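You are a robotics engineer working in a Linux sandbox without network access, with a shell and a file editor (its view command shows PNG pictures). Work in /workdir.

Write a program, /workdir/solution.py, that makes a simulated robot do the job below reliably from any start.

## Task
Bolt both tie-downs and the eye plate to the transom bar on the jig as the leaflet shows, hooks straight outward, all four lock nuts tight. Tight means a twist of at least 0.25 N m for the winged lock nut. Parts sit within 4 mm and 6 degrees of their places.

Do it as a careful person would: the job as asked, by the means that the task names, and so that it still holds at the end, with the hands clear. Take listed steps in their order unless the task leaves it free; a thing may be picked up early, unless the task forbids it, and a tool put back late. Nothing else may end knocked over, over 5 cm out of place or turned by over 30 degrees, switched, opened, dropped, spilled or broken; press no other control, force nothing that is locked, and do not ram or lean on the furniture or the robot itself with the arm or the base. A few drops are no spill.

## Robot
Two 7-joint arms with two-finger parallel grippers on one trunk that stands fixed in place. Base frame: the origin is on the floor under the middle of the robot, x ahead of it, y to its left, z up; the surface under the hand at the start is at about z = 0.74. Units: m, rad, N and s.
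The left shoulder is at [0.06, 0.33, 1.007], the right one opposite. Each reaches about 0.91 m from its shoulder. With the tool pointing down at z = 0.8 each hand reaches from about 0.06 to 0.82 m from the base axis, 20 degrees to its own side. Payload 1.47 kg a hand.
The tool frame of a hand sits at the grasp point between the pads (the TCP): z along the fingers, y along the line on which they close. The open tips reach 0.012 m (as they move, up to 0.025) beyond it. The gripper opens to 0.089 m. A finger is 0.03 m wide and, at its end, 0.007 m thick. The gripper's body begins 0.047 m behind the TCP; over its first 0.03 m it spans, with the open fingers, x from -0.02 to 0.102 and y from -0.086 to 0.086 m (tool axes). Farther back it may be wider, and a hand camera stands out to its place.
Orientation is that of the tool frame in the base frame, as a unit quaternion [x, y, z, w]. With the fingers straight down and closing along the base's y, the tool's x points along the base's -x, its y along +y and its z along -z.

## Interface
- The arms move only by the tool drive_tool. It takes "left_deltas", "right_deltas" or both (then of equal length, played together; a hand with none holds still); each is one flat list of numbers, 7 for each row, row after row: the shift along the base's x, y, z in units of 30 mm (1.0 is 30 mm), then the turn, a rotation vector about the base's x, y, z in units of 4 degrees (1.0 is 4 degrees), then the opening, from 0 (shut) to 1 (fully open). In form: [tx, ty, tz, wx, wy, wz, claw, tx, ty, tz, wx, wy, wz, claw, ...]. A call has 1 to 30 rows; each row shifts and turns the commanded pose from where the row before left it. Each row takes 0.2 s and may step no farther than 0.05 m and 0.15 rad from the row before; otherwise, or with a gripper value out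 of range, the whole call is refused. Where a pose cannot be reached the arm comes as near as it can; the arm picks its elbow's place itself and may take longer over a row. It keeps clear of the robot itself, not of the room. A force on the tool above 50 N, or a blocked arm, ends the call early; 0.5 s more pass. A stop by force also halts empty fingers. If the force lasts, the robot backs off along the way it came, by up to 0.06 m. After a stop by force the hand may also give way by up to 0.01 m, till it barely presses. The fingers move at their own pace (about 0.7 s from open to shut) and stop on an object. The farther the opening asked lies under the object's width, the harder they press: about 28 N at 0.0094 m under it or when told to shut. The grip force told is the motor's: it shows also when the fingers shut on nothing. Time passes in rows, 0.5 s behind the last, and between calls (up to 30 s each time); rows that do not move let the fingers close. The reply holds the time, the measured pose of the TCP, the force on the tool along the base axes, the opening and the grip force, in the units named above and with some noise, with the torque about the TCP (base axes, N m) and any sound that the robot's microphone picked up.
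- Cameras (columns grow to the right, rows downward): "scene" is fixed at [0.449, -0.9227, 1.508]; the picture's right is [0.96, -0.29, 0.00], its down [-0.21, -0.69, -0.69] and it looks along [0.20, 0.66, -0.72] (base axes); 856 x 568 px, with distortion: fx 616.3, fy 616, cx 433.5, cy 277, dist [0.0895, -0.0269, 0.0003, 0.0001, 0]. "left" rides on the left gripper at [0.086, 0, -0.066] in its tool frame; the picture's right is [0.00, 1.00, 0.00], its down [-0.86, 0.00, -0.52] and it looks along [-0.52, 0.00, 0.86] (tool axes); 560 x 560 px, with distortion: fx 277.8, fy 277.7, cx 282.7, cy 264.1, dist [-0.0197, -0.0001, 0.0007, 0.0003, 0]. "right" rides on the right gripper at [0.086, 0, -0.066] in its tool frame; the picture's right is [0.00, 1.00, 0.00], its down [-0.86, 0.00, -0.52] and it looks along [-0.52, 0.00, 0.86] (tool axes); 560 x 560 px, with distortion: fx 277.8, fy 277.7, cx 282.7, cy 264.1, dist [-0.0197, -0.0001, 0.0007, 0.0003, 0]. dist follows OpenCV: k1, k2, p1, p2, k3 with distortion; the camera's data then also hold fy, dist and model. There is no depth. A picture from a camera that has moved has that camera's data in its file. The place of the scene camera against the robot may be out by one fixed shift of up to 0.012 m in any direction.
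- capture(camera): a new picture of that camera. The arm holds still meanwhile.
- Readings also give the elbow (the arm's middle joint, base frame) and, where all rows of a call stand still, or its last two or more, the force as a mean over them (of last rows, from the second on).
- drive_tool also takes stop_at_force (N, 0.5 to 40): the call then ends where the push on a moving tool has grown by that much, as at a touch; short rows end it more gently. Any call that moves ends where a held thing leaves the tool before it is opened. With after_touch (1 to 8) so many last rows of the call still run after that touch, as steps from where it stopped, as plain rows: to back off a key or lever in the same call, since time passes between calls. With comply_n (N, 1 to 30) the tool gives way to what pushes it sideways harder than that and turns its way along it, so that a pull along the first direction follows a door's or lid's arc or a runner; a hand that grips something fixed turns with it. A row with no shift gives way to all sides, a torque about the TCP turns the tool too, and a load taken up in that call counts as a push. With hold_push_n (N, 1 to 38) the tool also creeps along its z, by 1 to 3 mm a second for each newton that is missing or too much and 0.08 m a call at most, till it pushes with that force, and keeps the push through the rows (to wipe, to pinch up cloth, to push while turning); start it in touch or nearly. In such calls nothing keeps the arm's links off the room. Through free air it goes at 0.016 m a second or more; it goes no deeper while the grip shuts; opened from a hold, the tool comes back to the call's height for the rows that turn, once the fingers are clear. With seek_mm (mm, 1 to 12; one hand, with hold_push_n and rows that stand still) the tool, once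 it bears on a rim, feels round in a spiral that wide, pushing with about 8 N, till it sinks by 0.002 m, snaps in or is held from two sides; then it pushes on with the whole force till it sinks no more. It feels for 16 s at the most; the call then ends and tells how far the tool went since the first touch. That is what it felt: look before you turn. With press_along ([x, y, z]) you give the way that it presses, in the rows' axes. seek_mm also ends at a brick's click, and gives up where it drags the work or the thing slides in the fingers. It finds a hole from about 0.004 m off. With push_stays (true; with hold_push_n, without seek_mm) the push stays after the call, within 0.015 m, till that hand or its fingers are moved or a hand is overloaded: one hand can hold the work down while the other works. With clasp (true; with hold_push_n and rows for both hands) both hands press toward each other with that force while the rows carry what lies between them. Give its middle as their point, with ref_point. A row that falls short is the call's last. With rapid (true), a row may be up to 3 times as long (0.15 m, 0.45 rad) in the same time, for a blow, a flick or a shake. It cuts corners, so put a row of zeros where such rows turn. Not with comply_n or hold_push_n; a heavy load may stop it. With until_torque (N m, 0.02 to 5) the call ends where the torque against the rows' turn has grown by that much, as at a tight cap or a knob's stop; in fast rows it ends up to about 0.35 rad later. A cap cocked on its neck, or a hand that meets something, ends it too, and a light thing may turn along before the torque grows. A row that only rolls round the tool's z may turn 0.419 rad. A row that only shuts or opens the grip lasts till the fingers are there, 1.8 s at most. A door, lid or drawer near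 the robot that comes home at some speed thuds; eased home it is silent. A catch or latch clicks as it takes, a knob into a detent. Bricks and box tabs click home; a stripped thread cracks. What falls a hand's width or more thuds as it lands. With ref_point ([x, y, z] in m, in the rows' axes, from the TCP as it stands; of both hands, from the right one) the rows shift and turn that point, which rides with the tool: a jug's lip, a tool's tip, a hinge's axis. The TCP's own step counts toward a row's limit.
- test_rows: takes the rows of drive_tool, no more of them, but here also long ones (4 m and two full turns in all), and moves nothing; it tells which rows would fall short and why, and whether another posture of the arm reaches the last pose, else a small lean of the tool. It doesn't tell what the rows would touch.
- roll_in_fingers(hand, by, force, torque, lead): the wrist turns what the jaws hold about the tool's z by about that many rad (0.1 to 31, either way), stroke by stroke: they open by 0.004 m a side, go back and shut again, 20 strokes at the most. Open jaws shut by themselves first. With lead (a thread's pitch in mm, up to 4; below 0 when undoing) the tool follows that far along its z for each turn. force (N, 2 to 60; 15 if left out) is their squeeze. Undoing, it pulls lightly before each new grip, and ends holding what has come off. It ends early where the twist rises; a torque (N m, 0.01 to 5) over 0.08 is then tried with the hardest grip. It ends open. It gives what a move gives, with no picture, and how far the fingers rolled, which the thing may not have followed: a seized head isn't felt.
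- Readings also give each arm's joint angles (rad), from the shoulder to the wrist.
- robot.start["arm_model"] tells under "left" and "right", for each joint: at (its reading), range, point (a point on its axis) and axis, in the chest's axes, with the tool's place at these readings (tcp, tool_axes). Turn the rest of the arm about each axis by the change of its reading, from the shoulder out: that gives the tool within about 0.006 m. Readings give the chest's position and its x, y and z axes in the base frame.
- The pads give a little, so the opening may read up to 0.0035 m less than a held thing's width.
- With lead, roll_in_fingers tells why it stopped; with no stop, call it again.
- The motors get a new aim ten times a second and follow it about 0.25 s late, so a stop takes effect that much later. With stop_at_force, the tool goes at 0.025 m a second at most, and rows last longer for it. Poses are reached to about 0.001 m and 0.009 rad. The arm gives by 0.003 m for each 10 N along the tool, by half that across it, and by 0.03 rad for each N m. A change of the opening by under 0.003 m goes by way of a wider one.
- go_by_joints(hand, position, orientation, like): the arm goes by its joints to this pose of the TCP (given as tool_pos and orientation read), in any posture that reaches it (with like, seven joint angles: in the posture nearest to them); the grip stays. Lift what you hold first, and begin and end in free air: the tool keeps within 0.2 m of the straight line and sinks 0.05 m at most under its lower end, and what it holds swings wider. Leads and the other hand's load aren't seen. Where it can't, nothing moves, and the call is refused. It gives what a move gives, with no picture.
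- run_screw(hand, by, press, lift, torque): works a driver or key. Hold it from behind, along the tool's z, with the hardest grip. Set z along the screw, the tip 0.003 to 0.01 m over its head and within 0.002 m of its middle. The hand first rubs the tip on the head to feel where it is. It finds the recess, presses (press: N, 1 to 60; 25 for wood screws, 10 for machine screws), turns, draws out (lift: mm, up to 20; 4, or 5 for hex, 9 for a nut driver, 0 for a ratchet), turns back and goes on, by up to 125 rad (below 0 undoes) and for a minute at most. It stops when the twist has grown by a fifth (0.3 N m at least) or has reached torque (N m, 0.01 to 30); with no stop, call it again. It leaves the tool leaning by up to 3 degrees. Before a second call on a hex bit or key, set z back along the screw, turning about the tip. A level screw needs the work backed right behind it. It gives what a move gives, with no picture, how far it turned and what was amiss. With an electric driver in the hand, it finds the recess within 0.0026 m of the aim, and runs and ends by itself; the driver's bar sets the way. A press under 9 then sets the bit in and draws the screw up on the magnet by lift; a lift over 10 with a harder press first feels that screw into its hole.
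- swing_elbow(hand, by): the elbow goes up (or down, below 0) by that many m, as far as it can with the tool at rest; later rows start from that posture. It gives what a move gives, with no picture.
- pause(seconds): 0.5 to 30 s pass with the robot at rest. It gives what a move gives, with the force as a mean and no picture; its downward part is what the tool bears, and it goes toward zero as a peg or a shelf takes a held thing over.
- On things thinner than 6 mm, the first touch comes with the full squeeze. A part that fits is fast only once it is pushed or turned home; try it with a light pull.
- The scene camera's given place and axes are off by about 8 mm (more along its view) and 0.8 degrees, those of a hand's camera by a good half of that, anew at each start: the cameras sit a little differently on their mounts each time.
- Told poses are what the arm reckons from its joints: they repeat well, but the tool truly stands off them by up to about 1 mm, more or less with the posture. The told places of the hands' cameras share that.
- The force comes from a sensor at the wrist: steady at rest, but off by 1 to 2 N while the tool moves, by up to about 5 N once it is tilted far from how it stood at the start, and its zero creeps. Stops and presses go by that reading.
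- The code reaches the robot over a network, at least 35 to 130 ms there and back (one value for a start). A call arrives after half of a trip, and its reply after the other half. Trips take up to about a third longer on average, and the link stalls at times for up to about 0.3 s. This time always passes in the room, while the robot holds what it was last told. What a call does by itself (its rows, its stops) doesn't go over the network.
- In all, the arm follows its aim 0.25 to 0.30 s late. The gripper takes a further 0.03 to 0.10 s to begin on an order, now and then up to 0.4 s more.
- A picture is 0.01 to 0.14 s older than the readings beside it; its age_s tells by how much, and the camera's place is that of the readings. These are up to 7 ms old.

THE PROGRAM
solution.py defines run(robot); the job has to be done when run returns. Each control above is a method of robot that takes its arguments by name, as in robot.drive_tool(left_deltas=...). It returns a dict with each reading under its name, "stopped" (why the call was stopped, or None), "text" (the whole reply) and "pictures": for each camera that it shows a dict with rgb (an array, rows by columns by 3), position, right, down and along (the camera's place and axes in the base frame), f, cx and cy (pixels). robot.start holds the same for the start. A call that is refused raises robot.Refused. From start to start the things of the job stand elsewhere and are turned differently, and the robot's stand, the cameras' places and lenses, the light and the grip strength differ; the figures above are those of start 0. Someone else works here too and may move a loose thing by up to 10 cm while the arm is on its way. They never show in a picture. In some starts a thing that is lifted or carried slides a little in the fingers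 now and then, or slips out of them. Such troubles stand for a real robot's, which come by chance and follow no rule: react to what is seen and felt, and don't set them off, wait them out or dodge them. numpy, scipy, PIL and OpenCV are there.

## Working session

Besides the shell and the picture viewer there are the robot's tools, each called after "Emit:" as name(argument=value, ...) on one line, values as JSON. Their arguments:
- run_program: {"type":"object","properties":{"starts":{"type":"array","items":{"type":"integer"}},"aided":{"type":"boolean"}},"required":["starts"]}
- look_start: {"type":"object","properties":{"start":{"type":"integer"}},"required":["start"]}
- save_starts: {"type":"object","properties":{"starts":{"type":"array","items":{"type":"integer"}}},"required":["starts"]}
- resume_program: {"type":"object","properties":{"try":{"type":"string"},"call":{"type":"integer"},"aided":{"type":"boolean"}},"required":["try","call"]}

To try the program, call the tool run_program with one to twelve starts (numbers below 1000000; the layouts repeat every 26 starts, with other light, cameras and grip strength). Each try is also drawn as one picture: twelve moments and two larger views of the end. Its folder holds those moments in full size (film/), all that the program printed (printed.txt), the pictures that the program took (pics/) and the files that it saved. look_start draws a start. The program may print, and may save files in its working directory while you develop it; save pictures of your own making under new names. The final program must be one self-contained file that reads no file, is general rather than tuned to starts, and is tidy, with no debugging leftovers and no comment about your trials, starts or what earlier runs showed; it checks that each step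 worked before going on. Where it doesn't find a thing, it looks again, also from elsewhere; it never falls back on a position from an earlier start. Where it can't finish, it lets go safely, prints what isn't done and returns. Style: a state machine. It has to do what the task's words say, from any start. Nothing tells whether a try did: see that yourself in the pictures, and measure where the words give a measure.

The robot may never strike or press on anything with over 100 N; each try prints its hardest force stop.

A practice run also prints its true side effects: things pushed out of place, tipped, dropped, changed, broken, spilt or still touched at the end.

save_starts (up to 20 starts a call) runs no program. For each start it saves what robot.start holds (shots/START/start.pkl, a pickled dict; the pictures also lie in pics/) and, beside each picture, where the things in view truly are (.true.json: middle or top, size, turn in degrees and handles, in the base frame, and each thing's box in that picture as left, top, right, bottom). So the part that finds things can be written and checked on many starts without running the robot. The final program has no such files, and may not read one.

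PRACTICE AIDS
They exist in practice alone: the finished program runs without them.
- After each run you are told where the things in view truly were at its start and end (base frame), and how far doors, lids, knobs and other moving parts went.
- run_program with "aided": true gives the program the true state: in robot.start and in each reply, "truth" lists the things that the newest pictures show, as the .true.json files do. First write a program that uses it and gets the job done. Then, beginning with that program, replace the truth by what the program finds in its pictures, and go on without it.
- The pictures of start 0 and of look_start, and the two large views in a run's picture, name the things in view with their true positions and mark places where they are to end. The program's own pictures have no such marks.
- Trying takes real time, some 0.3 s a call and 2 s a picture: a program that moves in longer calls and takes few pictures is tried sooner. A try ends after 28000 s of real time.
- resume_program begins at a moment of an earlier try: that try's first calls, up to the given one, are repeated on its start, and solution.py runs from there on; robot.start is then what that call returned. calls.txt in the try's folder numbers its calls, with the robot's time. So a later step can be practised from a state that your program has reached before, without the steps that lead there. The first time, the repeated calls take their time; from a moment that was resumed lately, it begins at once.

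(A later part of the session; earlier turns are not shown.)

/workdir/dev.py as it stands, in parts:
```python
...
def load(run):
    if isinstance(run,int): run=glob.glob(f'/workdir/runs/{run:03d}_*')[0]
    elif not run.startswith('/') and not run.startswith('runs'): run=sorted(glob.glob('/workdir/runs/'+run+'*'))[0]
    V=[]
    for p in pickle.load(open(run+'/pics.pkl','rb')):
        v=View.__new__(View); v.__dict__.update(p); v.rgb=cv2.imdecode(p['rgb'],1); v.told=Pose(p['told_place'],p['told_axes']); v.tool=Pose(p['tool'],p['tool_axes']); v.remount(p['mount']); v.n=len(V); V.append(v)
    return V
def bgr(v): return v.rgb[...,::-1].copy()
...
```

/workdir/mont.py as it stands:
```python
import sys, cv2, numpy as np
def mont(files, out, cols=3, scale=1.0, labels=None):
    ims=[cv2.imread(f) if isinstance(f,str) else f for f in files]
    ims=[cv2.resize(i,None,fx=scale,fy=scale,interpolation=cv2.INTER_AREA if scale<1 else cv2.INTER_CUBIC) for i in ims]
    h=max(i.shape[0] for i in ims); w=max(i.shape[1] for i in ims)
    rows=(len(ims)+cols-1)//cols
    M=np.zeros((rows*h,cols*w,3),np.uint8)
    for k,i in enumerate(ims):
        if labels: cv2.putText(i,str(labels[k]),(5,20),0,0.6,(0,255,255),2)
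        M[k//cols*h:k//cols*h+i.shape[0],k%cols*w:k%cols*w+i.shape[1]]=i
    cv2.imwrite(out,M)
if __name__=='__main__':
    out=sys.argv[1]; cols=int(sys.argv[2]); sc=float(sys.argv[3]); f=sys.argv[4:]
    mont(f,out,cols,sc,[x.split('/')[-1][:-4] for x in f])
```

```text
check: the right arm did not get to where it was sent
[366 604s] recover False (685.5 -115.0 761.8 y90.0 t0.0) TRUE[3.5 1.  6.2] y1.0 t6
check: the right arm did not get to where it was sent
[371 610s] recover False (685.5 -115.0 761.8 y90.0 t0.0) TRUE[3.5 1.  6.2] y1.0 t6
check: the right arm did not get to where it was sent
[376 616s] recover False (685.5 -115.0 761.8 y90.0 t0.0) TRUE[3.5 1.  6.2] y1.0 t6
check: the right arm did not get to where it was sent
[381 622s] recover False (685.5 -115.0 761.8 y90.0 t0.0) TRUE[3.5 1.  6.2] y1.0 t6
check: drive_tool was refused: row 1 steps farther than a row can; nothing moved
recover: drive_tool was refused: row 1 steps farther than a row can; nothing moved
recover: drive_tool was refused: row 1 steps farther than a row can; nothing moved
recover: drive_tool was refused: row 1 steps farther than a row can; nothing moved
recover: drive_tool was refused: row 1 steps farther than a row can; nothing moved
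recover: drive_tool was refused: row 1 steps farther than a row can; nothing moved
recover: drive_tool was refused: row 1 steps farther than a row can; nothing moved
recover: drive_tool was refused: row 1 steps farther than a row can; nothing moved
recover: drive_tool was refused: row 1 steps farther than a row can; nothing moved
finish: drive_tool was refused: row 1 steps farther than a row can; nothing moved
not done: 1 x bar not mounted, 1 x eye plate not mounted, 2 x tie-down not mounted, 4 x gold washer not mounted, 4 x wing nut not mounted
real 844 sim 631.3 calls 401 pics 99

start 122: the program ran to its end; ended at 1708 s after 883 calls; force stops 0; side effects: none; picture: runs/028_start122/film.png
truly, at the start (base frame, m): short hex bolt middle [0.551, 0.119, 0.777], turned -96.0 degrees; wide backing washer middle [0.649, 0.39, 0.76], turned -75.0 degrees; small gold washer middle [0.586, -0.188, 0.76], turned -75.0 degrees; short hex bolt middle [0.547, 0.077, 0.777], turned -96.0 degrees; wide backing washer middle [0.662, 0.341, 0.76], turned -75.0 degrees; small gold washer middle [0.597, -0.229, 0.76], turned -75.0 degrees; short hex bolt middle [0.543, 0.035, 0.777], turned -96.0 degrees; wide backing washer middle [0.675, 0.293, 0.76], turned -75.0 degrees; small gold washer middle [0.609, -0.271, 0.76], turned -75.0 degrees; short hex bolt middle [0.538, -0.006, 0.777], turned -96.0 degrees; wide backing washer middle [0.689, 0.245, 0.76], turned -75.0 degrees; small gold washer middle [0.62, -0.312, 0.76], turned -75.0 degrees; transom bar middle [0.815, -0.065, 0.759], turned -90.0 degrees; gold eye plate middle [0.736, -0.189, 0.761], turned -90.0 degrees; retractable tie-down middle [0.885, 0.369, 0.771], turned 109.0 degrees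; retractable tie-down middle [0.839, -0.502, 0.771], turned -20.0 degrees
truly, at the end (base frame, m): short hex bolt middle [0.685, 0.055, 0.785], turned -96.0 degrees; small gold washer middle [0.685, 0.054, 0.804], turned -35.0 degrees; short hex bolt middle [0.685, -0.017, 0.785], turned -97.0 degrees; small gold washer middle [0.685, -0.018, 0.804], turned -53.0 degrees; short hex bolt middle [0.685, -0.113, 0.785], turned -97.0 degrees; small gold washer middle [0.685, -0.114, 0.804], turned -64.0 degrees; small gold washer middle [0.685, -0.185, 0.804], turned -80.0 degrees; transom bar middle [0.685, -0.065, 0.781], turned -90.0 degrees; gold eye plate middle [0.685, -0.066, 0.82], turned -91.0 degrees; retractable tie-down middle [0.685, 0.144, 0.831], turned 90.0 degrees; retractable tie-down middle [0.685, -0.275, 0.831], turned -90.0 degrees; winged lock nut middle [0.685, -0.113, 0.816], turned -153.0 degrees; winged lock nut middle [0.685, -0.185, 0.816], turned 27.0 degrees; winged lock nut middle [0.685, 0.055, 0.816], turned 153.0 degrees; winged lock nut middle [0.685, -0.017, 0.816], turned -139.0 degrees; short peg strip middle [0.603, -0.25, 0.752], turned -75.0 degrees
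approach: the tie-down is not where it was seen
[360 684s] located tie-down (715.9 -453.6 740.0 y104.6 t0.0) (718.1 -496.9 742.8 y102.0 t9.0) 1 TRUE[-0.7 -6.3 13.5] y1.0 t17
pick: the fingers met something on their way down to the tie-down
[384 732s] recover False (718.1 -496.9 742.8 y102.0 t9.0) TRUE[-2.7 -7.3 13.5] y1.0 t17
[392 750s] located tie-down (718.1 -496.9 742.8 y102.0 t9.0) (717.0 -496.9 742.8 y105.0 t9.0) 1 TRUE[ 2.7 -6.3 13.5] y-2.0 t17
pick: the fingers met something on their way down to the tie-down
[398 764s] recover False (717.0 -496.9 742.8 y105.0 t9.0) TRUE[ 1.7 -6.3 13.5] y-2.0 t17
[406 781s] located tie-down (717.0 -496.9 742.8 y105.0 t9.0) (715.6 -498.1 742.8 y102.0 t9.0) 1 TRUE[-1.2 -6.1 13.5] y1.0 t17
pick: there is no way out from under the mounted parts
[414 798s] recover True (716.7 -497.9 742.8 y102.3 t9.0) TRUE[ 1.3 -6.2 53.5] y0.7 t17
[426 828s] located tie-down (858.5 -503.2 740.0 y165.7 t0.0) (865.1 -505.2 740.0 y164.1 t0.0) 0 TRUE[ 0.5 -0.5  0. ] y-0.1 t0
approach: the tie-down is not where it was seen
[488 950s] located tie-down (911.6 297.5 740.0 y164.9 t0.0) (903.6 284.7 740.0 y159.6 t0.0) 0 TRUE[ 0.7 -0.1  0. ] y0.4 t0
[672 1262s] TIGHT 5.87 0.46
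[743 1415s] TIGHT 5.91 0.46
[815 1565s] TIGHT 5.87 0.47
[878 1700s] TIGHT 5.86 0.42
done: all parts are mounted and all four nuts are tight
real 4130 sim 1708.5 calls 883 pics 168

start 123: the program ran to its end; ended at 1565 s after 854 calls; force stops 0; side effects: none; picture: runs/028_start123/film.png
truly, at the start (base frame, m): short hex bolt middle [0.558, 0.115, 0.777], turned -93.0 degrees; wide backing washer middle [0.56, 0.34, 0.76], turned -96.0 degrees; small gold washer middle [0.551, -0.081, 0.76], turned -83.0 degrees; short hex bolt middle [0.556, 0.073, 0.777], turned -93.0 degrees; wide backing washer middle [0.555, 0.291, 0.76], turned -96.0 degrees; small gold washer middle [0.556, -0.123, 0.76], turned -83.0 degrees; short hex bolt middle [0.554, 0.031, 0.777], turned -93.0 degrees; wide backing washer middle [0.549, 0.241, 0.76], turned -96.0 degrees; small gold washer middle [0.561, -0.166, 0.76], turned -83.0 degrees; short hex bolt middle [0.552, -0.011, 0.777], turned -93.0 degrees; wide backing washer middle [0.544, 0.191, 0.76], turned -96.0 degrees; small gold washer middle [0.566, -0.209, 0.76], turned -83.0 degrees; transom bar middle [0.806, -0.063, 0.759], turned -97.0 degrees; gold eye plate middle [0.593, -0.333, 0.761], turned -4.0 degrees; retractable tie-down middle [0.785, 0.394, 0.771], turned -102.0 degrees; retractable tie-down middle [0.824, -0.412, 0.771], turned 9.0 degrees
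truly, at the end (base frame, m): short hex bolt middle [0.685, 0.054, 0.785], turned -90.0 degrees; small gold washer middle [0.684, 0.054, 0.804], turned -99.0 degrees; short hex bolt middle [0.685, -0.017, 0.786], turned -96.0 degrees; small gold washer middle [0.683, -0.018, 0.804], turned -45.0 degrees; short hex bolt middle [0.684, -0.113, 0.786], turned -96.0 degrees; small gold washer middle [0.684, -0.113, 0.804], turned -78.0 degrees; short hex bolt middle [0.684, -0.185, 0.786], turned -96.0 degrees; small gold washer middle [0.684, -0.185, 0.804], turned -87.0 degrees; transom bar middle [0.684, -0.065, 0.781], turned -90.0 degrees; gold eye plate middle [0.683, -0.065, 0.821], turned -90.0 degrees; retractable tie-down middle [0.684, 0.143, 0.831], turned 90.0 degrees; retractable tie-down middle [0.683, -0.276, 0.831], turned -90.0 degrees; winged lock nut middle [0.684, -0.017, 0.816], turned -135.0 degrees; winged lock nut middle [0.684, -0.113, 0.816], turned -160.0 degrees; winged lock nut middle [0.684, -0.185, 0.816], turned -153.0 degrees; winged lock nut middle [0.628, -0.043, 0.751], turned -122.0 degrees
align: the part has slipped out of the fingers
[170 278s] recover False (607.7 23.0 835.6 y38.7 t3.5) TRUE[-11.8 105.  -95.6] y28.3 t0
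[178 293s] located wide washer (607.7 23.0 835.6 y38.7 t3.5) (594.7 127.5 740.0 y31.9 t0.0) 0 TRUE[1.3 0.5 0. ] y35.1 t0
pick: the part has slipped out of the fingers
[189 314s] recover False (594.9 127.4 740.0 y31.9 t0.0) TRUE[ 3.1 -0.4  0. ] y36.1 t0
[199 337s] located wide washer (594.9 127.4 740.0 y31.9 t0.0) (599.0 126.1 740.0 y41.8 t0.0) 0 TRUE[-1.   0.9  0. ] y26.2 t0
pick: the part has slipped out of the fingers
[214 368s] recover False (596.1 125.6 743.9 y42.1 t0.1) TRUE[ 1.9 -0.6 -3.9] y26.9 t0
[224 391s] located wide washer (596.1 125.6 743.9 y42.1 t0.1) (599.5 124.6 740.0 y31.9 t0.0) 0 TRUE[-1.5  0.4  0. ] y37.1 t0
pick: the fingers met something on their way down to the tie-down
[388 688s] recover False (805.6 481.5 740.0 y-102.4 t0.0) TRUE[-1.3 -0.6  0. ] y-0.6 t0
[396 708s] located tie-down (805.6 481.5 740.0 y-102.4 t0.0) (805.0 481.1 740.0 y-102.6 t0.0) 0 TRUE[-0.5 -0.2  0. ] y-0.4 t0
set_down: the part has slipped out of the fingers
[447 807s] recover False (731.7 -428.4 833.2 y12.5 t0.7) TRUE[  9.2  -5.3 -92.3] y-2.5 t0
[455 824s] located tie-down (731.7 -428.4 833.2 y12.5 t0.7) (738.9 -430.2 740.0 y10.2 t0.0) 0 TRUE[1.5 0.3 0. ] y-0.2 t0
[539 973s] MISS gold washer 11.80
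[546 980s] MISS gold washer 14.30
[668 1192s] TIGHT 5.87 0.47
[733 1328s] TIGHT 5.86 0.43
[833 1531s] TIGHT 5.87 0.47
choose: no way is left to mount the wing nut
choose: no way is left to mount the wing nut
not done: 1 x wing nut not mounted
real 3846 sim 1564.7 calls 854 pics 173

start 124: the program ran to its end; ended at 834 s after 527 calls; force stops 2, the hardest at 50 N; side effects: none; picture: runs/028_start124/film.png
truly, at the start (base frame, m): short hex bolt middle [0.576, 0.219, 0.777], turned -95.0 degrees; wide backing washer middle [0.63, 0.441, 0.76], turned -110.0 degrees; small gold washer middle [0.584, 0.001, 0.76], turned -101.0 degrees; short hex bolt middle [0.573, 0.177, 0.777], turned -95.0 degrees; wide backing washer middle [0.613, 0.394, 0.76], turned -110.0 degrees; small gold washer middle [0.576, -0.041, 0.76], turned -101.0 degrees; short hex bolt middle [0.569, 0.135, 0.777], turned -95.0 degrees; wide backing washer middle [0.595, 0.347, 0.76], turned -110.0 degrees; small gold washer middle [0.568, -0.083, 0.76], turned -101.0 degrees; short hex bolt middle [0.565, 0.094, 0.777], turned -95.0 degrees; wide backing washer middle [0.578, 0.3, 0.76], turned -110.0 degrees; small gold washer middle [0.559, -0.126, 0.76], turned -101.0 degrees; transom bar middle [0.802, 0.108, 0.759], turned -70.0 degrees; gold eye plate middle [0.556, -0.267, 0.761], turned 63.0 degrees; retractable tie-down middle [0.823, 0.506, 0.771], turned 158.0 degrees; retractable tie-down middle [0.839, -0.339, 0.771], turned 128.0 degrees
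truly, at the end (base frame, m): short hex bolt middle [0.662, 0.156, 0.774], turned -82.0 degrees; small gold washer middle [0.605, 0.174, 0.741], turned -13.0 degrees; short hex bolt middle [0.657, 0.084, 0.776], turned -87.0 degrees; small gold washer middle [0.571, -0.039, 0.76], turned -101.0 degrees; short hex bolt middle [0.653, -0.012, 0.777], turned -91.0 degrees; small gold washer middle [0.561, -0.081, 0.76], turned -102.0 degrees; wide backing washer middle [0.677, -0.084, 0.766], turned -114.0 degrees; transom bar middle [0.652, 0.037, 0.779], turned -91.0 degrees; gold eye plate middle [0.614, 0.038, 0.792], turned 89.0 degrees; retractable tie-down middle [0.571, 0.307, 0.769], turned 95.0 degrees; retractable tie-down middle [0.563, -0.171, 0.774], turned -88.0 degrees; winged lock nut middle [0.693, -0.394, 0.751], turned 151.0 degrees; winged lock nut middle [0.502, -0.055, 0.751], turned 93.0 degrees; winged lock nut middle [0.566, -0.374, 0.751], turned 52.0 degrees; winged lock nut middle [0.626, 0.048, 0.751], turned -93.0 degrees; long peg strip middle [0.572, 0.409, 0.752], turned -128.0 degrees
get to where it was sent
[452 759s] recover False (685.5 154.3 802.8 y80.0 t0.0) TRUE[-2.5 -0.3  0.2] y4.0 t1
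check: the left arm did not get to where it was sent
[457 764s] recover False (685.5 154.3 802.8 y80.0 t0.0) TRUE[-2.5 -0.3  0.2] y4.0 t2
check: the left arm was stopped on its way: stopped in row 4 (left hand): the force on the tool passed its limit at 50 N (the readings are from after the stop); the commanded pose is now the measured one
[461 768s] recover False (685.5 154.3 802.8 y80.0 t0.0) TRUE[-1.5  0.7  0.2] y5.0 t0
check: the left arm did not get to where it was sent
[466 771s] recover False (685.5 154.3 802.8 y80.0 t0.0) TRUE[-1.5  0.7  0.2] y5.0 t0
check: the left arm did not get to where it was sent
[471 776s] recover False (685.5 154.3 802.8 y80.0 t0.0) TRUE[-1.5  1.7  0.2] y5.0 t0
check: the left arm did not get to where it was sent
[476 780s] recover False (685.5 154.3 802.8 y80.0 t0.0) TRUE[-1.5  0.7  0.2] y5.0 t0
check: the left arm did not get to where it was sent
[481 784s] recover False (685.5 154.3 802.8 y80.0 t0.0) TRUE[-2.5  0.7  0.2] y4.0 t2
check: the left arm did not get to where it was sent
[486 789s] recover False (685.5 154.3 802.8 y80.0 t0.0) TRUE[-2.5  0.7  0.2] y4.0 t2
check: the left arm did not get to where it was sent
[491 794s] recover False (685.5 154.3 802.8 y80.0 t0.0) TRUE[-3.5 -0.3  0.2] y4.0 t3
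check: the left arm did not get to where it was sent
[496 799s] recover False (685.5 154.3 802.8 y80.0 t0.0) TRUE[-4.5 -0.3  0.2] y4.0 t4
check: the left arm was stopped on its way: stopped in row 4 (left hand): the force on the tool passed its limit at 50 N (the readings are from after the stop); the commanded pose is now the measured one
[500 802s] recover False (685.5 154.3 802.8 y80.0 t0.0) TRUE[-1.5  1.7  0.2] y4.0 t0
check: the left arm did not get to where it was sent
[505 806s] recover False (685.5 154.3 802.8 y80.0 t0.0) TRUE[-1.5  1.7  0.2] y4.0 t0
check: the left arm did not get to where it was sent
[510 810s] recover False (685.5 154.3 802.8 y80.0 t0.0) TRUE[-1.5  0.7  0.2] y4.0 t0
check: the left arm did not get to where it was sent
[515 815s] recover False (685.5 154.3 802.8 y80.0 t0.0) TRUE[-1.5  0.7  0.2] y4.0 t1
check: the left arm did not get to where it was sent
[520 820s] recover False (685.5 154.3 802.8 y80.0 t0.0) TRUE[-2.5  0.7  0.2] y3.0 t1
check: the left arm did not get to where it was sent
not done: 3 x gold washer not mounted, 4 x wing nut not mounted
real 2225 sim 833.9 calls 527 pics 132
```

```bash
cd /workdir; for s in 119 121 117; do echo "=== $s"; grep -n -A60 -- "----- bar" runs/028_start$s/log.txt | grep -v "candidate\|stage\|found" | awk 'BEGIN{p=0} /----- bar 0/{p=1} p' | head -42 | cut -c1-190; done
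```

```text
=== 119
175:[277 487s] ----- bar 0 right (-2.6 0.0 32.4 y0.0 t20.0) 1.46 (734.3 -114.8 761.8 y90.0 t0.0)
176-[280 494s] hover (579.6 63.0 740.0 y30.0 t0.0) (579.3 63.7 740.0 y30.3 t0.0) 0.79 TRUE[0.7 0.3 0. ] y-0.3 t0
177-[283 499s] down [ 0.06 -0.16 -0.19]
178-[284 500s] grip 50.20 50.00 [-0.4 -0.1 -0.6] 27.8
179-[284 500s] way out [0. 0. 0.]
180-[286 502s] lifted 50.20 TRUE[-0.1  0.8  0.1] y0.2 t0
181-[288 506s]   pinpoint [-0.29 -0.14  0.  ] [ 0.07 -0.39  0.  ] 64 184
182-[288 506s] seat [-0.22 -0.53  0.  ] 0.75
186-[293 513s] above False [ 0.34  0.05 57.28] TRUE[ 0.6  0.1 -0.1] y0.0 t0
187-[294 516s] touch [-0.78  0.75 38.68] 0.00 [ 0.   1.4 -3.5]
188-[295 518s] touch [-0.68  0.95 37.48] 0.00 [ 0.1  1.3 -2.8]
189-[296 524s] touch [0.25 1.21 6.82] 0.00 [ 0.3 -0.1 -4.1]
190-[297 525s] touch [0.21 0.97 6.61] 0.00 [ 0.4  0.  -2.9]
191-[301 530s] check bar [2.76 1.99 0.  ] 0.06 0.52 TRUE[2.9 1.3 6.2] y-0.0 t5
192-[303 534s] check bar [ 2.66 -0.62  0.  ] -0.25 0.46 TRUE[2.9 1.3 6.2] y-0.0 t5
193-[304 537s] resync [-0.37 -0.3   0.15] [-0.15 -0.65  0.39]
194-[306 538s] check bar [2.35 1.61 0.  ] -0.22 0.59 TRUE[2.9 1.3 6.2] y-0.0 t5
195-[308 544s] check bar [2.12 2.49 0.  ] -0.57 0.43 TRUE[2.9 1.3 6.2] y-0.0 t5
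196-[308 544s] UNCONFIRMED bar 0.00
197-[308 544s] SETBACK CHECK the bar is not on its seat
198-[325 588s] resync [-30.3   43.76  -8.35] [ 4.85  5.09 -4.4 ]
199-[326 589s] SETBACK LOCATE the right arm did not get to where it was sent
200-[329 592s] recover False (734.1 -115.3 761.8 y90.0 t0.0) TRUE[2.9 1.3 6.2] y-0.0 t5
201-[330 594s] resync [-40.78  41.96   5.54] [ 4.29  5.47 -4.09]
202-[331 595s] SETBACK CHECK the right arm did not get to where it was sent
203-[334 597s] recover False (734.1 -115.3 761.8 y90.0 t0.0) TRUE[2.9 1.3 6.2] y-0.0 t5
204-[335 598s] resync [-55.74  38.7   26.3 ] [ 3.74  5.45 -3.87]
205-[336 599s] SETBACK CHECK the right arm did not get to where it was sent
206-[339 602s] recover False (734.1 -115.3 761.8 y90.0 t0.0) TRUE[2.9 1.3 6.2] y-0.0 t5
207-[340 604s] resync [-68.34  36.76  45.91] [ 3.35  6.02 -3.03]
208-[341 604s] SETBACK CHECK the right arm did not get to where it was sent
209-[344 606s] recover False (734.1 -115.3 761.8 y90.0 t0.0) TRUE[2.9 1.3 6.2] y-0.0 t5
210-[345 608s] resync [-86.02  36.47  72.5 ] [ 3.35  6.02 -3.03]
211-[346 609s] SETBACK CHECK the right arm did not get to where it was sent
212-[349 611s] recover False (734.1 -115.3 761.8 y90.0 t0.0) TRUE[2.9 1.3 6.2] y-0.0 t5
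213-[350 613s] resync [-103.3    35.61   98.87] [ 3.3   6.26 -3.08]
214-[351 614s] SETBACK CHECK the right arm did not get to where it was sent
215-[354 615s] recover False (734.1 -115.3 761.8 y90.0 t0.0) TRUE[2.9 1.3 6.2] y-0.0 t5
216-[355 617s] resync [-123.52   35.29  128.83] [ 3.32  6.12 -3.04]
217-[356 618s] SETBACK CHECK the right arm did not get to where it was sent
218-[359 620s] recover False (734.1 -115.3 761.8 y90.0 t0.0) TRUE[2.9 1.3 6.2] y-0.0 t5
219-[360 622s] resync [-137.49   34.27  157.19] [ 3.32  6.12 -3.04]
=== 121
168:[260 453s] ----- bar 0 right (-3.2 0.0 33.0 y0.0 t28.0) 5.28 (685.1 -114.9 761.8 y90.0 t0.0)
169-[262 464s] resync [-2.12 -2.17 -1.26] [ 0.12 -0.01  0.02]
170-[264 466s] hover (764.6 -173.8 740.0 y90.2 t0.0) (765.3 -175.3 740.0 y88.2 t0.0) 0.95 TRUE[-0.3 -0.7  0. ] y-0.2 t0
171-[267 470s] down [-0.2   0.6  -0.42]
172-[268 472s] grip 50.00 50.00 [-2.9 -0.7  2.9] 22.7
173-[268 472s] way out [0. 0. 0.]
174-[270 474s] lifted 50.00 TRUE[-0.3 -0.6  0.4] y-0.0 t0
175-[272 477s]   pinpoint [0.31 0.07 0.  ] [ 0.06 -0.14  0.  ] 64 213
176-[272 477s] seat [ 0.36 -0.08  0.  ] 0.97
180-[277 484s] above False [ 0.02  0.05 57.7 ] TRUE[-0.5 -1.  -0.5] y0.0 t0
181-[278 487s] touch [-0.6   0.66 39.8 ] 0.00 [-0.7  2.4 -2.4]
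182-[279 488s] touch [-0.16  0.85 39.11] 0.00 [-0.8  2.8 -2.7]
183-[283 492s] check bar [2.72 2.83 0.  ] -0.19 0.30 TRUE[3.5 1.  6.2] y1.0 t6
184-[285 496s] check bar [2.6  2.53 0.  ] -0.83 0.29 TRUE[3.5 1.  6.2] y1.0 t6
185-[287 500s] check bar [3.44 2.3  0.  ] -0.44 0.35 TRUE[3.5 1.  6.2] y1.0 t6
186-[289 504s] check bar [4.14 2.17 0.  ] -0.13 0.43 TRUE[3.5 1.  6.2] y1.0 t6
187-[289 504s] UNCONFIRMED bar 0.00
188-[289 504s] SETBACK CHECK the bar is not on its seat
189-[298 528s] resync [-0.36 -2.72  1.75] [ 0.28 -0.43  0.06]
190-[307 550s] resync [-3.07  5.11 -2.72] [ 0.32  1.02 -0.35]
191-[308 551s] SETBACK LOCATE the right arm did not get to where it was sent
192-[311 553s] recover False (685.5 -115.0 761.8 y90.0 t0.0) TRUE[3.5 1.  6.2] y1.0 t6
193-[312 555s] resync [-19.09   4.15  18.22] [-0.03  1.03 -0.44]
194-[313 556s] SETBACK CHECK the right arm did not get to where it was sent
195-[316 558s] recover False (685.5 -115.0 761.8 y90.0 t0.0) TRUE[3.5 1.  6.2] y1.0 t6
196-[317 560s] resync [-27.69   2.88  28.34] [ 0.18  1.7  -0.57]
197-[318 561s] SETBACK CHECK the right arm did not get to where it was sent
198-[321 563s] recover False (685.5 -115.0 761.8 y90.0 t0.0) TRUE[3.5 1.  6.2] y1.0 t6
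199-[322 564s] resync [-45.13   3.23  54.14] [ 0.16  1.84 -0.61]
200-[323 565s] SETBACK CHECK the right arm did not get to where it was sent
201-[326 567s] recover False (685.5 -115.0 761.8 y90.0 t0.0) TRUE[3.5 1.  6.2] y1.0 t6
202-[327 568s] resync [-62.98   2.95  80.51] [ 0.23  1.98 -0.59]
203-[328 569s] SETBACK CHECK the right arm did not get to where it was sent
204-[331 571s] recover False (685.5 -115.0 761.8 y90.0 t0.0) TRUE[3.5 1.  6.2] y1.0 t6
205-[332 573s] resync [-80.45   3.09 105.71] [ 0.01  2.3  -0.57]
206-[333 574s] SETBACK CHECK the right arm did not get to where it was sent
207-[336 575s] recover False (685.5 -115.0 761.8 y90.0 t0.0) TRUE[3.5 1.  6.2] y1.0 t6
208-[337 577s] resync [-99.63   3.33 134.79] [ 0.03  2.16 -0.53]
209-[338 578s] SETBACK CHECK the right arm did not get to where it was sent
210-[341 579s] recover False (685.5 -115.0 761.8 y90.0 t0.0) TRUE[3.5 1.  6.2] y1.0 t6
211-[342 581s] resync [-117.45    3.07  160.83] [ 0.06  2.45 -0.44]
212-[343 582s] SETBACK CHECK the right arm did not get to where it was sent
=== 117
172:[265 470s] ----- bar 0 right (-3.2 0.0 33.0 y0.0 t28.0) 3.17 (735.0 -65.4 761.8 y89.9 t0.0)
173-[267 474s] resync [ 1.91  1.21 -0.63] [-0.22  0.49  0.54]
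174-[269 476s] hover (834.0 -229.0 740.0 y45.7 t0.0) (832.1 -228.5 740.0 y47.2 t0.0) 0.89 TRUE[-0.1 -0.5  0. ] y-0.2 t0
175-[272 481s] down [ 0.7  -0.14 -0.02]
176-[273 482s] grip 50.00 50.00 [0.6 0.8 1.7] 27.6
177-[273 482s] way out [0. 0. 0.]
178-[275 484s] lifted 50.00 TRUE[-0.   0.5 -0.6] y-0.1 t0
179-[277 489s]   pinpoint [0.08 0.16 0.  ] [-0.09  0.08  0.  ] 64 254
180-[277 489s] seat [-0.01  0.23  0.  ] 1.00
186-[284 497s] above False [ 0.2   0.19 56.3 ] TRUE[-0.1 -0.  -0.1] y0.1 t0
187-[285 500s] touch [-0.81  0.19 40.6 ] 0.00 [-1.2  0.3 -2.7]
188-[286 502s] touch [-1.05  0.73 36.13] 0.00 [-0.4  0.7 -6.3]
189-[287 508s] touch [ 0.86 -0.16  6.02] 0.00 [-0.6  0.5 -1.1]
190-[288 509s] touch [0.81 0.19 5.92] 0.00 [-0.6 -0.4 -1. ]
191-[292 513s] check bar [ 2.27 -2.24  0.  ] 0.34 0.46 TRUE[1.  0.2 6.2] y0.1 t3
192-[294 517s] check bar [ 0.45 -1.26  0.  ] -0.61 0.55 TRUE[1.  0.2 6.2] y0.1 t3
193-[296 520s] check bar [1.81 1.26 0.  ] 0.12 0.47 TRUE[1.  0.2 6.2] y0.1 t3
194-[298 526s] check bar [0.41 1.49 0.  ] -0.68 0.56 TRUE[1.  0.2 6.2] y0.1 t3
195-[298 526s] UNCONFIRMED bar 0.56
196-[306 545s] ----- eye plate 0 right (0.0 3.7 38.1 y-90.0 t20.0) 0.06 (735.0 -65.4 799.8 y89.9 t0.0)
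197-[308 551s] resync [-2.47 -1.29  0.13] [-0.3  -0.3  -0.42]
198-[310 553s] hover (585.9 -464.3 740.0 y64.4 t0.0) (586.1 -464.2 740.0 y64.2 t0.0) 1.00 TRUE[-0.1  0.2  0.5] y-0.2 t0
199-[313 558s] down [-0.1  -0.16  0.02]
200-[314 559s] grip 8.00 7.00 [0.3 0.5 0. ] 27.8
201-[314 559s] way out [0. 0. 0.]
202-[316 561s] lifted 8.00 TRUE[-0.5  0.2  0.3] y-0.1 t0
203-[317 565s] resync [-27.72  99.01  -8.96] [-1.84 -0.31  6.  ]
204-[318 566s] SETBACK ALIGN the right arm did not get to where it was sent
205-[320 567s] recover True (670.6 -160.7 836.0 y84.3 t0.3) TRUE[-1.7  1.8  8.5] y-0.3 t0
206-[321 568s] resync [-102.94   -6.06 -121.49] [-1.53  0.25  4.88]
207-[322 569s] SETBACK SET_DOWN the right arm did not get to where it was sent
208-[324 570s] recover True (675.5 -164.3 840.6 y84.8 t0.3) TRUE[-1.4  0.4  7.9] y0.2 t0
209-[325 573s] resync [-112.58   -5.46  -90.1 ] [-1.34  0.25  4.45]
210-[326 574s] SETBACK SET_DOWN the right arm did not get to where it was sent
211-[328 575s] recover True (685.6 -164.1 804.2 y85.7 t0.3) TRUE[-1.5 -0.9 12.3] y0.3 t0
212-[329 578s] resync [-114.45   -5.47  -56.36] [-1.26  0.25  4.  ]
213-[330 579s] SETBACK SET_DOWN the right arm did not get to where it was sent
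214-[332 580s] recover True (691.6 -165.0 776.6 y86.3 t0.6) TRUE[-0.5  1.1 15.9] y-0.3 t1
215-[333 582s] resync [-114.06   -7.48  -39.65] [-1.61  1.06  3.36]
216-[334 583s] SETBACK SET_DOWN the right arm did not get to where it was sent
217-[336 585s] recover True (697.1 -163.4 760.9 y86.9 t1.6) TRUE[-1.6 -1.8 16.6] y0.1 t1
218-[337 587s] resync [-109.45   -9.29  -32.37] [-1.55  2.34  2.32]
```

```bash
cd /workdir; for d in runs/028_* runs/025_* runs/022_*; do echo "$d: $(awk '/----- bar 0/{p=1} /----- eye/{p=0} p' $d/log.txt | grep -E "\] (touch|seat|above|----- bar)" | sed -E 's/^\[[0-9]+ [0-9]+s\] //; s/ +/ /g; s/TRUE//; s/ 0\.00 \[/ F[/' | tr '\n' '|' | cut -c1-420)"; done 2>/dev/null | cut -c6-
```

```text
028_start107: ----- bar 0 right (3.0 1.1 36.4 y176.8 t28.6) 8.11 (735.0 -115.0 761.8 y-90.0 t0.0)|seat [0.84 0.32 0. ] 1.00|above True [-0.12 0.18 59.88] [ 0.2 0.5 -7.7] y0.2 t0|above False [-0.13 2.43 62.47] [ 0.3 0.2 -7.3] y0.1 t0|touch [0.01 0.37 7.77] F[-1.9 -3.3 -4.2]|touch [0.02 0.4 7.48] F[-2.2 -3.8 -3.1]|
028_start113: ----- bar 0 left (3.2 -0.0 33.0 y180.0 t28.0) 3.39 (686.6 -64.8 761.8 y90.0 t0.0)|seat [-0.68 0.68 0. ] 0.88|above False [ 0.29 0.39 56.9 ] [-1.2 -1.3 -0.7] y0.2 t0|touch [0.58 0.28 0.2 ] F[-1.2 0.4 -1. ]|
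028_start115: ----- bar 0 left (3.2 -0.0 33.0 y180.0 t28.0) 2.53 (684.8 -64.8 761.8 y90.0 t0.0)|seat [-0.23 -0.33 0. ] 0.78|above False [-0.03 -0.3 56.69] [-0.6 0.5 -0.5] y-0.3 t1|touch [ 0.57 -0.29 -0.21] F[-0.2 -1.2 -1.4]|
028_start116: 
028_start117: ----- bar 0 right (-3.2 0.0 33.0 y0.0 t28.0) 3.17 (735.0 -65.4 761.8 y89.9 t0.0)|seat [-0.01 0.23 0. ] 1.00|above False [ 0.2 0.19 56.3 ] [-0.1 -0. -0.1] y0.1 t0|touch [-0.81 0.19 40.6 ] F[-1.2 0.3 -2.7]|touch [-1.05 0.73 36.13] F[-0.4 0.7 -6.3]|touch [ 0.86 -0.16 6.02] F[-0.6 0.5 -1.1]|touch [0.81 0.19 5.92] F[-0.6 -0.4 -1. ]|
028_start118: ----- bar 0 right (-3.2 0.0 33.0 y0.0 t28.0) 5.66 (685.3 -14.6 761.8 y90.0 t0.0)|----- bar 0 right (-3.2 0.0 33.0 y0.0 t28.0) 3.96 (685.3 -14.6 761.8 y90.0 t0.0)|seat [-0.12 -0.65 0. ] 0.97|above False [ 0.2 0.24 57.31] [-0.4 0.1 -0.1] y-0.1 t0|touch [ 0.9 -0.3 0.1] F[ 0. -0.4 -1.5]|
028_start119: ----- bar 0 right (-2.6 0.0 32.4 y0.0 t20.0) 1.46 (734.3 -114.8 761.8 y90.0 t0.0)|seat [-0.22 -0.53 0. ] 0.75|above False [ 0.34 0.05 57.28] [ 0.6 0.1 -0.1] y0.0 t0|touch [-0.78 0.75 38.68] F[ 0. 1.4 -3.5]|touch [-0.68 0.95 37.48] F[ 0.1 1.3 -2.8]|touch [0.25 1.21 6.82] F[ 0.3 -0.1 -4.1]|touch [0.21 0.97 6.61] F[ 0.4 0. -2.9]|
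028_start120: ----- bar 0 left (3.0 1.0 36.5 y175.8 t35.4) 8.56 (684.8 35.6 761.8 y90.0 t0.0)|seat [0.33 0.56 0. ] 0.81|above False [-0.15 0.03 56.16] [ 1. -2.2 4. ] y-0.3 t1|touch [-0.58 -0.03 -0.53] F[-0.6 1.1 -4.7]|
028_start121: ----- bar 0 right (-3.2 0.0 33.0 y0.0 t28.0) 5.28 (685.1 -114.9 761.8 y90.0 t0.0)|seat [ 0.36 -0.08 0. ] 0.97|above False [ 0.02 0.05 57.7 ] [-0.5 -1. -0.5] y0.0 t0|touch [-0.6 0.66 39.8 ] F[-0.7 2.4 -2.4]|touch [-0.16 0.85 39.11] F[-0.8 2.8 -2.7]|
028_start122: ----- bar 0 left (3.2 -0.0 33.0 y180.0 t28.0) 5.21 (684.9 -65.6 761.8 y90.0 t0.0)|seat [ 0.4 -0.12 0. ] 0.78|above False [-0.07 -0.33 56.5 ] [-1.2 0.1 -0.3] y0.3 t0|touch [ 0.11 -0.22 0. ] F[-1.2 0.3 -0.1]|
028_start123: ----- bar 0 right (-3.2 0.0 33.0 y0.0 t28.0) 1.87 (684.0 -65.5 761.8 y90.0 t0.0)|seat [-2.11 0.12 0. ] 0.48|above False [-0.35 0.26 56.8 ] [ 0.5 1.2 -0.6] y0.0 t0|touch [ 1.02 -0.34 0.3 ] F[ 2.2 -0.2 -4.2]|
028_start124: ----- bar 0 left (3.0 1.0 36.5 y175.8 t35.4) 6.49 (685.1 34.4 761.8 y90.0 t0.0)|seat [0.83 0.49 0. ] 0.88|above False [-0.05 0.27 57.04] [ 0.2 -0.1 4.2] y-0.8 t1|touch [-0.16 0.05 -2.66] F[-0.8 -0.2 -5.3]|
025_start53: ----- bar 0 right (-3.2 0.0 33.0 y0.0 t28.0) 5.26 (685.4 -14.7 761.8 y90.0 t0.0)|seat [0.51 0.06 0. ] 1.00|above False [-0.23 -0.35 56.9 ] [ 0.4 -0. 0.3] y-0.3 t0|touch [ 0.55 -0.24 0.29] F[-2.2 1.6 -1.4]|
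025_start54: ----- bar 0 left (3.2 -0.0 33.0 y180.0 t28.0) 2.27 (685.0 -66.7 761.8 y89.9 t0.0)|seat [0.2 0.12 0. ] 0.94|above False [-0.04 -0.32 57.21] [-0.1 0.9 -0. ] y-0.3 t0|touch [ 0.21 -0.08 -0.01] F[-0.1 0.7 -3.9]|
025_start56: ----- bar 0 left (3.2 -0.0 33.0 y180.0 t28.0) 1.60 (685.7 35.0 761.8 y90.0 t0.0)|seat [0.67 1.12 0. ] 0.75|above False [-0.37 0.2 57.2 ] [-0.9 -0.4 -0. ] y-0.2 t0|touch [ 0.54 -0.51 -0.22] F[-0.5 -1.1 -1.1]|
025_start57: ----- bar 0 right (0.0 0.0 28.6 y0.0 t0.0) 0.60 (684.9 -164.7 761.8 y90.0 t0.0)|seat [ 0.18 -0.63 0. ] 0.19|above False [-0.28 -0.34 57. ] [ 0.2 -0.4 0.2] y-0.1 t0|touch [ 0.08 -0.1 0.1 ] F[ 1.2 0.3 -4.1]|
025_start58: ----- bar 0 right (-3.0 1.0 36.5 y4.2 t35.4) 7.78 (686.0 -65.3 761.8 y90.0 t0.0)|seat [-0.42 -1.52 0. ] 0.59|above False [-0.31 0.3 55.79] [-0.1 0.4 -3.6] y0.2 t0|touch [-0.67 0.28 4.18] F[ 0.2 1.1 -4.8]|touch [-0.41 0.29 4.08] F[-0.6 0.2 -2.8]|
025_start59: ----- bar 0 right (0.0 0.0 28.6 y0.0 t0.0) 0.52 (684.7 -65.7 761.8 y89.9 t0.0)|seat [0.11 1.08 0. ] 0.53|above False [ 0.12 0.26 56.5 ] [ 0. 0.3 -0.3] y-0.2 t0|touch [ 0.42 -0.14 -0.1 ] F[ 0.6 0.6 -3.7]|
025_start65: 
025_start73: 
025_start78: ----- bar 0 right (0.0 0.0 28.6 y0.0 t0.0) 0.51 (685.6 -115.7 761.8 y90.0 t0.0)|seat [ 0.07 -0.33 0. ] 0.50|above False [-0.22 -0.29 56.5 ] [-0.6 -0.7 -0.3] y-0.3 t0|touch [-0.24 0.73 0.1 ] F[-0.8 2. -0.8]|
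025_start86: ----- bar 0 right (-2.6 0.0 32.4 y0.0 t20.0) 1.33 (685.4 -115.7 761.8 y89.9 t0.0)|seat [0.22 1.03 0. ] 1.00|above False [-0.08 0.35 57.09] [-0.5 -0.7 -5.9] y-0.1 t0|touch [0.02 0.25 5.7 ] F[ 0.1 0.3 -5.3]|touch [-0.38 0.45 5.7 ] F[-0.3 0.3 -5. ]|
025_start87: 
025_start88: ----- bar 0 right (-2.5 1.1 35.7 y2.2 t20.8) 7.90 (684.3 -114.3 761.8 y90.1 t0.0)|seat [-0.77 3.19 0. ] 0.62|above False [-0. 0.46 56.76] [ 0.4 -2.3 3.4] y-0.4 t1|touch [ 0.78 -0.75 -3.44] F[ 0.6 -2.2 -5.2]|
022_start44: ----- bar 0 left (3.2 -0.0 33.0 y180.0 t28.0) 1.87 (684.4 -65.3 761.8 y90.0 t0.0)|----- bar None left (84.0 3.3 62.6 y-90.0 t45.0) 2.81 (777.5 202.7 740.0 y105.0 t0.0)|----- bar 0 left (3.2 -0.0 33.0 y180.0 t28.0) 1.78 (684.4 -65.3 761.8 y90.0 t0.0)|seat [ 0.25 -0.29 0. ] 0.88|above False [ 0.25 0.27 56.99] [-0.8 0.5 0.2] y-0.2 t0|touch [ 0.55 -0.21 0.1 ] F[ 0. -0.4 -1.3]|
022_start53: ----- bar 0 left (3.0 1.1 36.4 y176.8 t28.6) 3.19 (685.4 -14.8 761.8 y89.9 t0.0)|----- bar 0 left (2.4 4.0 40.6 y174.6 t24.8) 5.33 (685.4 -14.8 761.8 y89.9 t0.0)|seat [0. 0.59 0. ] 0.91|above False [-0.32 0.04 56.26] [-1.1 -0.8 -8.1] y-1.2 t4|touch [0.18 0.35 8.94] F[ 3.3 -1.1 -3.3]|touch [0.09 0.35 8.95] F[ 1.3 -0.2 -3. ]|
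022_start54: ----- bar 0 left (3.2 -0.0 33.1 y180.0 t35.0) 2.22 (684.9 -66.6 761.8 y89.9 t0.0)|----- bar None right (-84.0 3.3 62.6 y-90.0 t45.0) 4.04 (791.8 30.5 740.0 y119.9 t0.0)|----- bar 0 left (3.2 -0.0 33.1 y180.0 t35.0) 2.82 (684.9 -66.6 761.8 y89.9 t0.0)|----- bar 0 left (2.8 3.7 41.6 y169.7 t37.7) 8.65 (684.9 -66.6 761.8 y89.9 t0.0)|seat [1.44 0.07 0. ] 0.88|above False [-0.34 -0.09 57.46] [-1.1 -0.3 -9.3] y-0.9 t3|touc
022_start55: ----- bar 0 right (-3.0 1.0 36.5 y4.2 t35.4) 3.51 (734.4 -116.2 761.8 y89.9 t0.0)|----- bar 0 right (-2.9 2.4 39.4 y7.6 t36.5) 6.47 (734.4 -116.2 761.8 y89.9 t0.0)|seat [ 0.41 -0. 0. ] 0.94|above False [ 0.08 0.4 57.37] [ 0.1 1. -4.2] y0.9 t1|touch [0.47 0.48 4.76] F[-0.1 0. -2.3]|touch [0.34 0.43 4.76] F[ 0.7 0.7 -1.7]|
022_start56: ----- bar 0 left (2.4 4.0 40.6 y174.6 t24.8) 5.88 (685.7 34.8 761.8 y90.0 t0.0)|seat [0.78 1.46 0. ] 1.00|above True [ 0.2 0.65 63.73] [-1.6 -1.9 -9.5] y-1.1 t3|above False [-0.55 -1.78 65.43] [-0.9 -1.4 -9.2] y-1.0 t3|touch [-0.37 -1.27 59.11] F[-1. -0.6 -4.4]|above True [ 0.4 1.32 68.35] [-0.9 -0.7 -9.2] y0.0 t4|above False [ 1.94 -1.31 69.04] [-0.5 0. -8.8] y0.1 t5|touch [ 1.58 -0.45 58.23] F[-0.7 0. -4.5]|above F
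022_start57: ----- bar 0 right (-2.5 1.1 35.7 y2.2 t20.8) 3.47 (685.2 -164.8 761.8 y90.0 t0.0)|----- bar 0 right (-2.5 1.1 35.7 y2.2 t20.8) 3.41 (685.2 -164.8 761.8 y90.0 t0.0)|seat [0.22 0.01 0. ] 0.94|above False [ 0.05 -0.36 57.1 ] [ 0.6 -0.7 0.1] y0.7 t1|touch [ 0.33 0.24 -0.31] F[ 0.1 1.9 -0.5]|
022_start58: 
022_start59: ----- bar 0 right (-2.9 2.4 39.4 y7.6 t36.5) 5.56 (684.6 -65.9 761.8 y90.0 t0.0)|seat [0.62 0.37 0. ] 0.94|above False [ 0.27 -0.05 57.71] [-0.4 0.6 -4.5] y0.2 t3|touch [0.97 0.15 4.91] F[-0.1 0.1 -2.2]|touch [0.27 0.25 4.81] F[ 0.6 0.5 -2. ]|
022_start65: ----- bar 0 right (-2.8 3.7 41.6 y10.3 t37.7) 8.00 (733.9 -64.3 761.8 y89.9 t0.0)|----- bar None right (-84.0 3.3 62.6 y-90.0 t45.0) 8.94 (834.9 -108.1 740.0 y74.9 t0.0)|----- bar 0 right (-2.8 3.7 41.6 y10.3 t37.7) 7.98 (733.9 -64.3 761.8 y89.9 t0.0)|----- bar None right (-84.0 3.3 62.6 y-90.0 t45.0) 8.85 (834.9 -108.1 740.0 y74.9 t0.0)|----- bar 0 right (-2.8 3.7 41.6 y10.3 t37.7) 8.02 (733.9 -64.3 761.8 y89.9 t0.0
022_start67: ----- bar 0 right (-2.8 3.7 41.6 y10.3 t37.7) 6.30 (735.2 -115.6 761.8 y90.0 t0.0)|----- bar None right (-84.0 3.3 62.6 y-90.0 t45.0) 5.94 (825.9 -236.2 740.0 y60.0 t0.0)|----- bar 0 right (-3.0 1.0 36.5 y4.2 t35.4) 3.54 (735.2 -115.6 761.8 y90.0 t0.0)|----- bar 0 right (-2.9 3.9 41.4 y7.8 t31.5) 6.38 (735.2 -115.6 761.8 y90.0 t0.0)|seat [ 0.63 -0.07 0. ] 0.94|above False [ 0.08 0.3 56.98] [-1. 0.4 -8.8] y0.9 t3|touc
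022_start73: 
022_start76: ----- bar 0 right (-3.2 0.0 33.0 y0.0 t28.0) 1.94 (735.0 -164.7 761.8 y90.0 t0.0)|seat [ 0.24 -0.27 0. ] 0.72|above False [-0.4 -0.49 55.99] [ 0.1 -0.6 0.2] y-0.0 t0|touch [-0.15 -0.75 -0. ] F[-0.3 -0.2 -4.3]|
```

View /workdir/runs/028_start121/film.png

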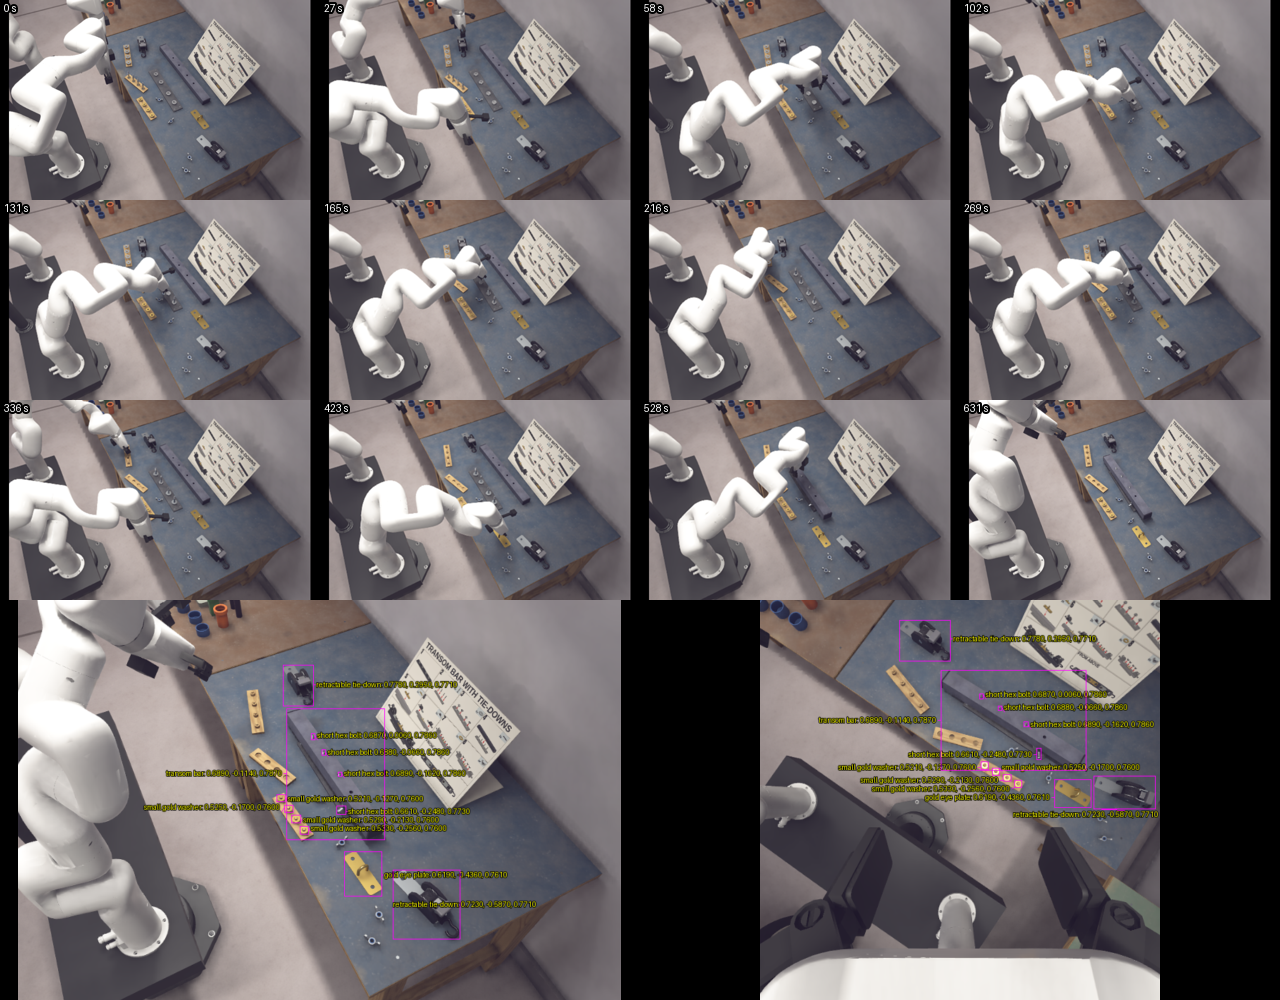

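```bash
cd /workdir; export OMP_NUM_THREADS=1; cat > t.py <<'E'
from dev import *
ims=[]
for s in (117,119,121):
    V=load(f'028_start{s}'); print('==',s)
    last=None
    for v in V:
        T=[t for t in (v.truth or []) if 'hex bolt' in t['name'] and t['centre'][2]>0.75 and abs(t['centre'][0]-.71)<.09 and t['centre'][1]<-0.15-(0.05 if s!=117 else 0)]
        if T and any(k in v.tag for k in('bar','wide washer check','survey','review')) or (T and 'check' in v.tag):
            r=[(t['centre'],t['yaw'],t['tilt']) for t in T]
            if r!=last: print(v.n,v.call,v.tag,r)
            last=r
    for v in V:
        if v.tag=='bar align' or v.tag=='bar insert':
            print('pic',v.n,v.tag); ims.append(cv2.resize(bgr(v),None,fx=1,fy=1))
mont(ims[:6],3,'view/a.png') if 0 else cv2.imwrite('view/a.png',np.vstack([np.hstack(ims[0:6:2]),np.hstack(ims[1:6:2])]))
E
python3 t.py
```

```text
== 117
17 59 bolt check_bolt [([0.735, -0.185, 0.785], -90.0, 0)]
63 254 bar approach [([0.725, -0.191, 0.785], -88.0, 24)]
67 277 bar align [([0.725, -0.191, 0.786], -88.0, 23)]
69 292 bar check [([0.707, -0.205, 0.762], -52.0, 99)]
pic 67 bar align
pic 68 bar insert
== 119
22 84 bolt check_bolt [([0.735, -0.235, 0.785], -90.0, 0)]
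65 267 bar approach [([0.725, -0.241, 0.785], -88.0, 24)]
67 280 bar approach [([0.725, -0.241, 0.786], -88.0, 23)]
71 301 bar check [([0.704, -0.251, 0.757], -47.0, 111)]
pic 69 bar align
pic 70 bar insert
== 121
17 55 bolt check_bolt [([0.685, -0.235, 0.785], -89.0, 0)]
68 264 bar approach [([0.676, -0.241, 0.786], -88.0, 22)]
72 283 bar check [([0.661, -0.248, 0.773], -75.0, 67)]
pic 70 bar align
pic 71 bar insert
```

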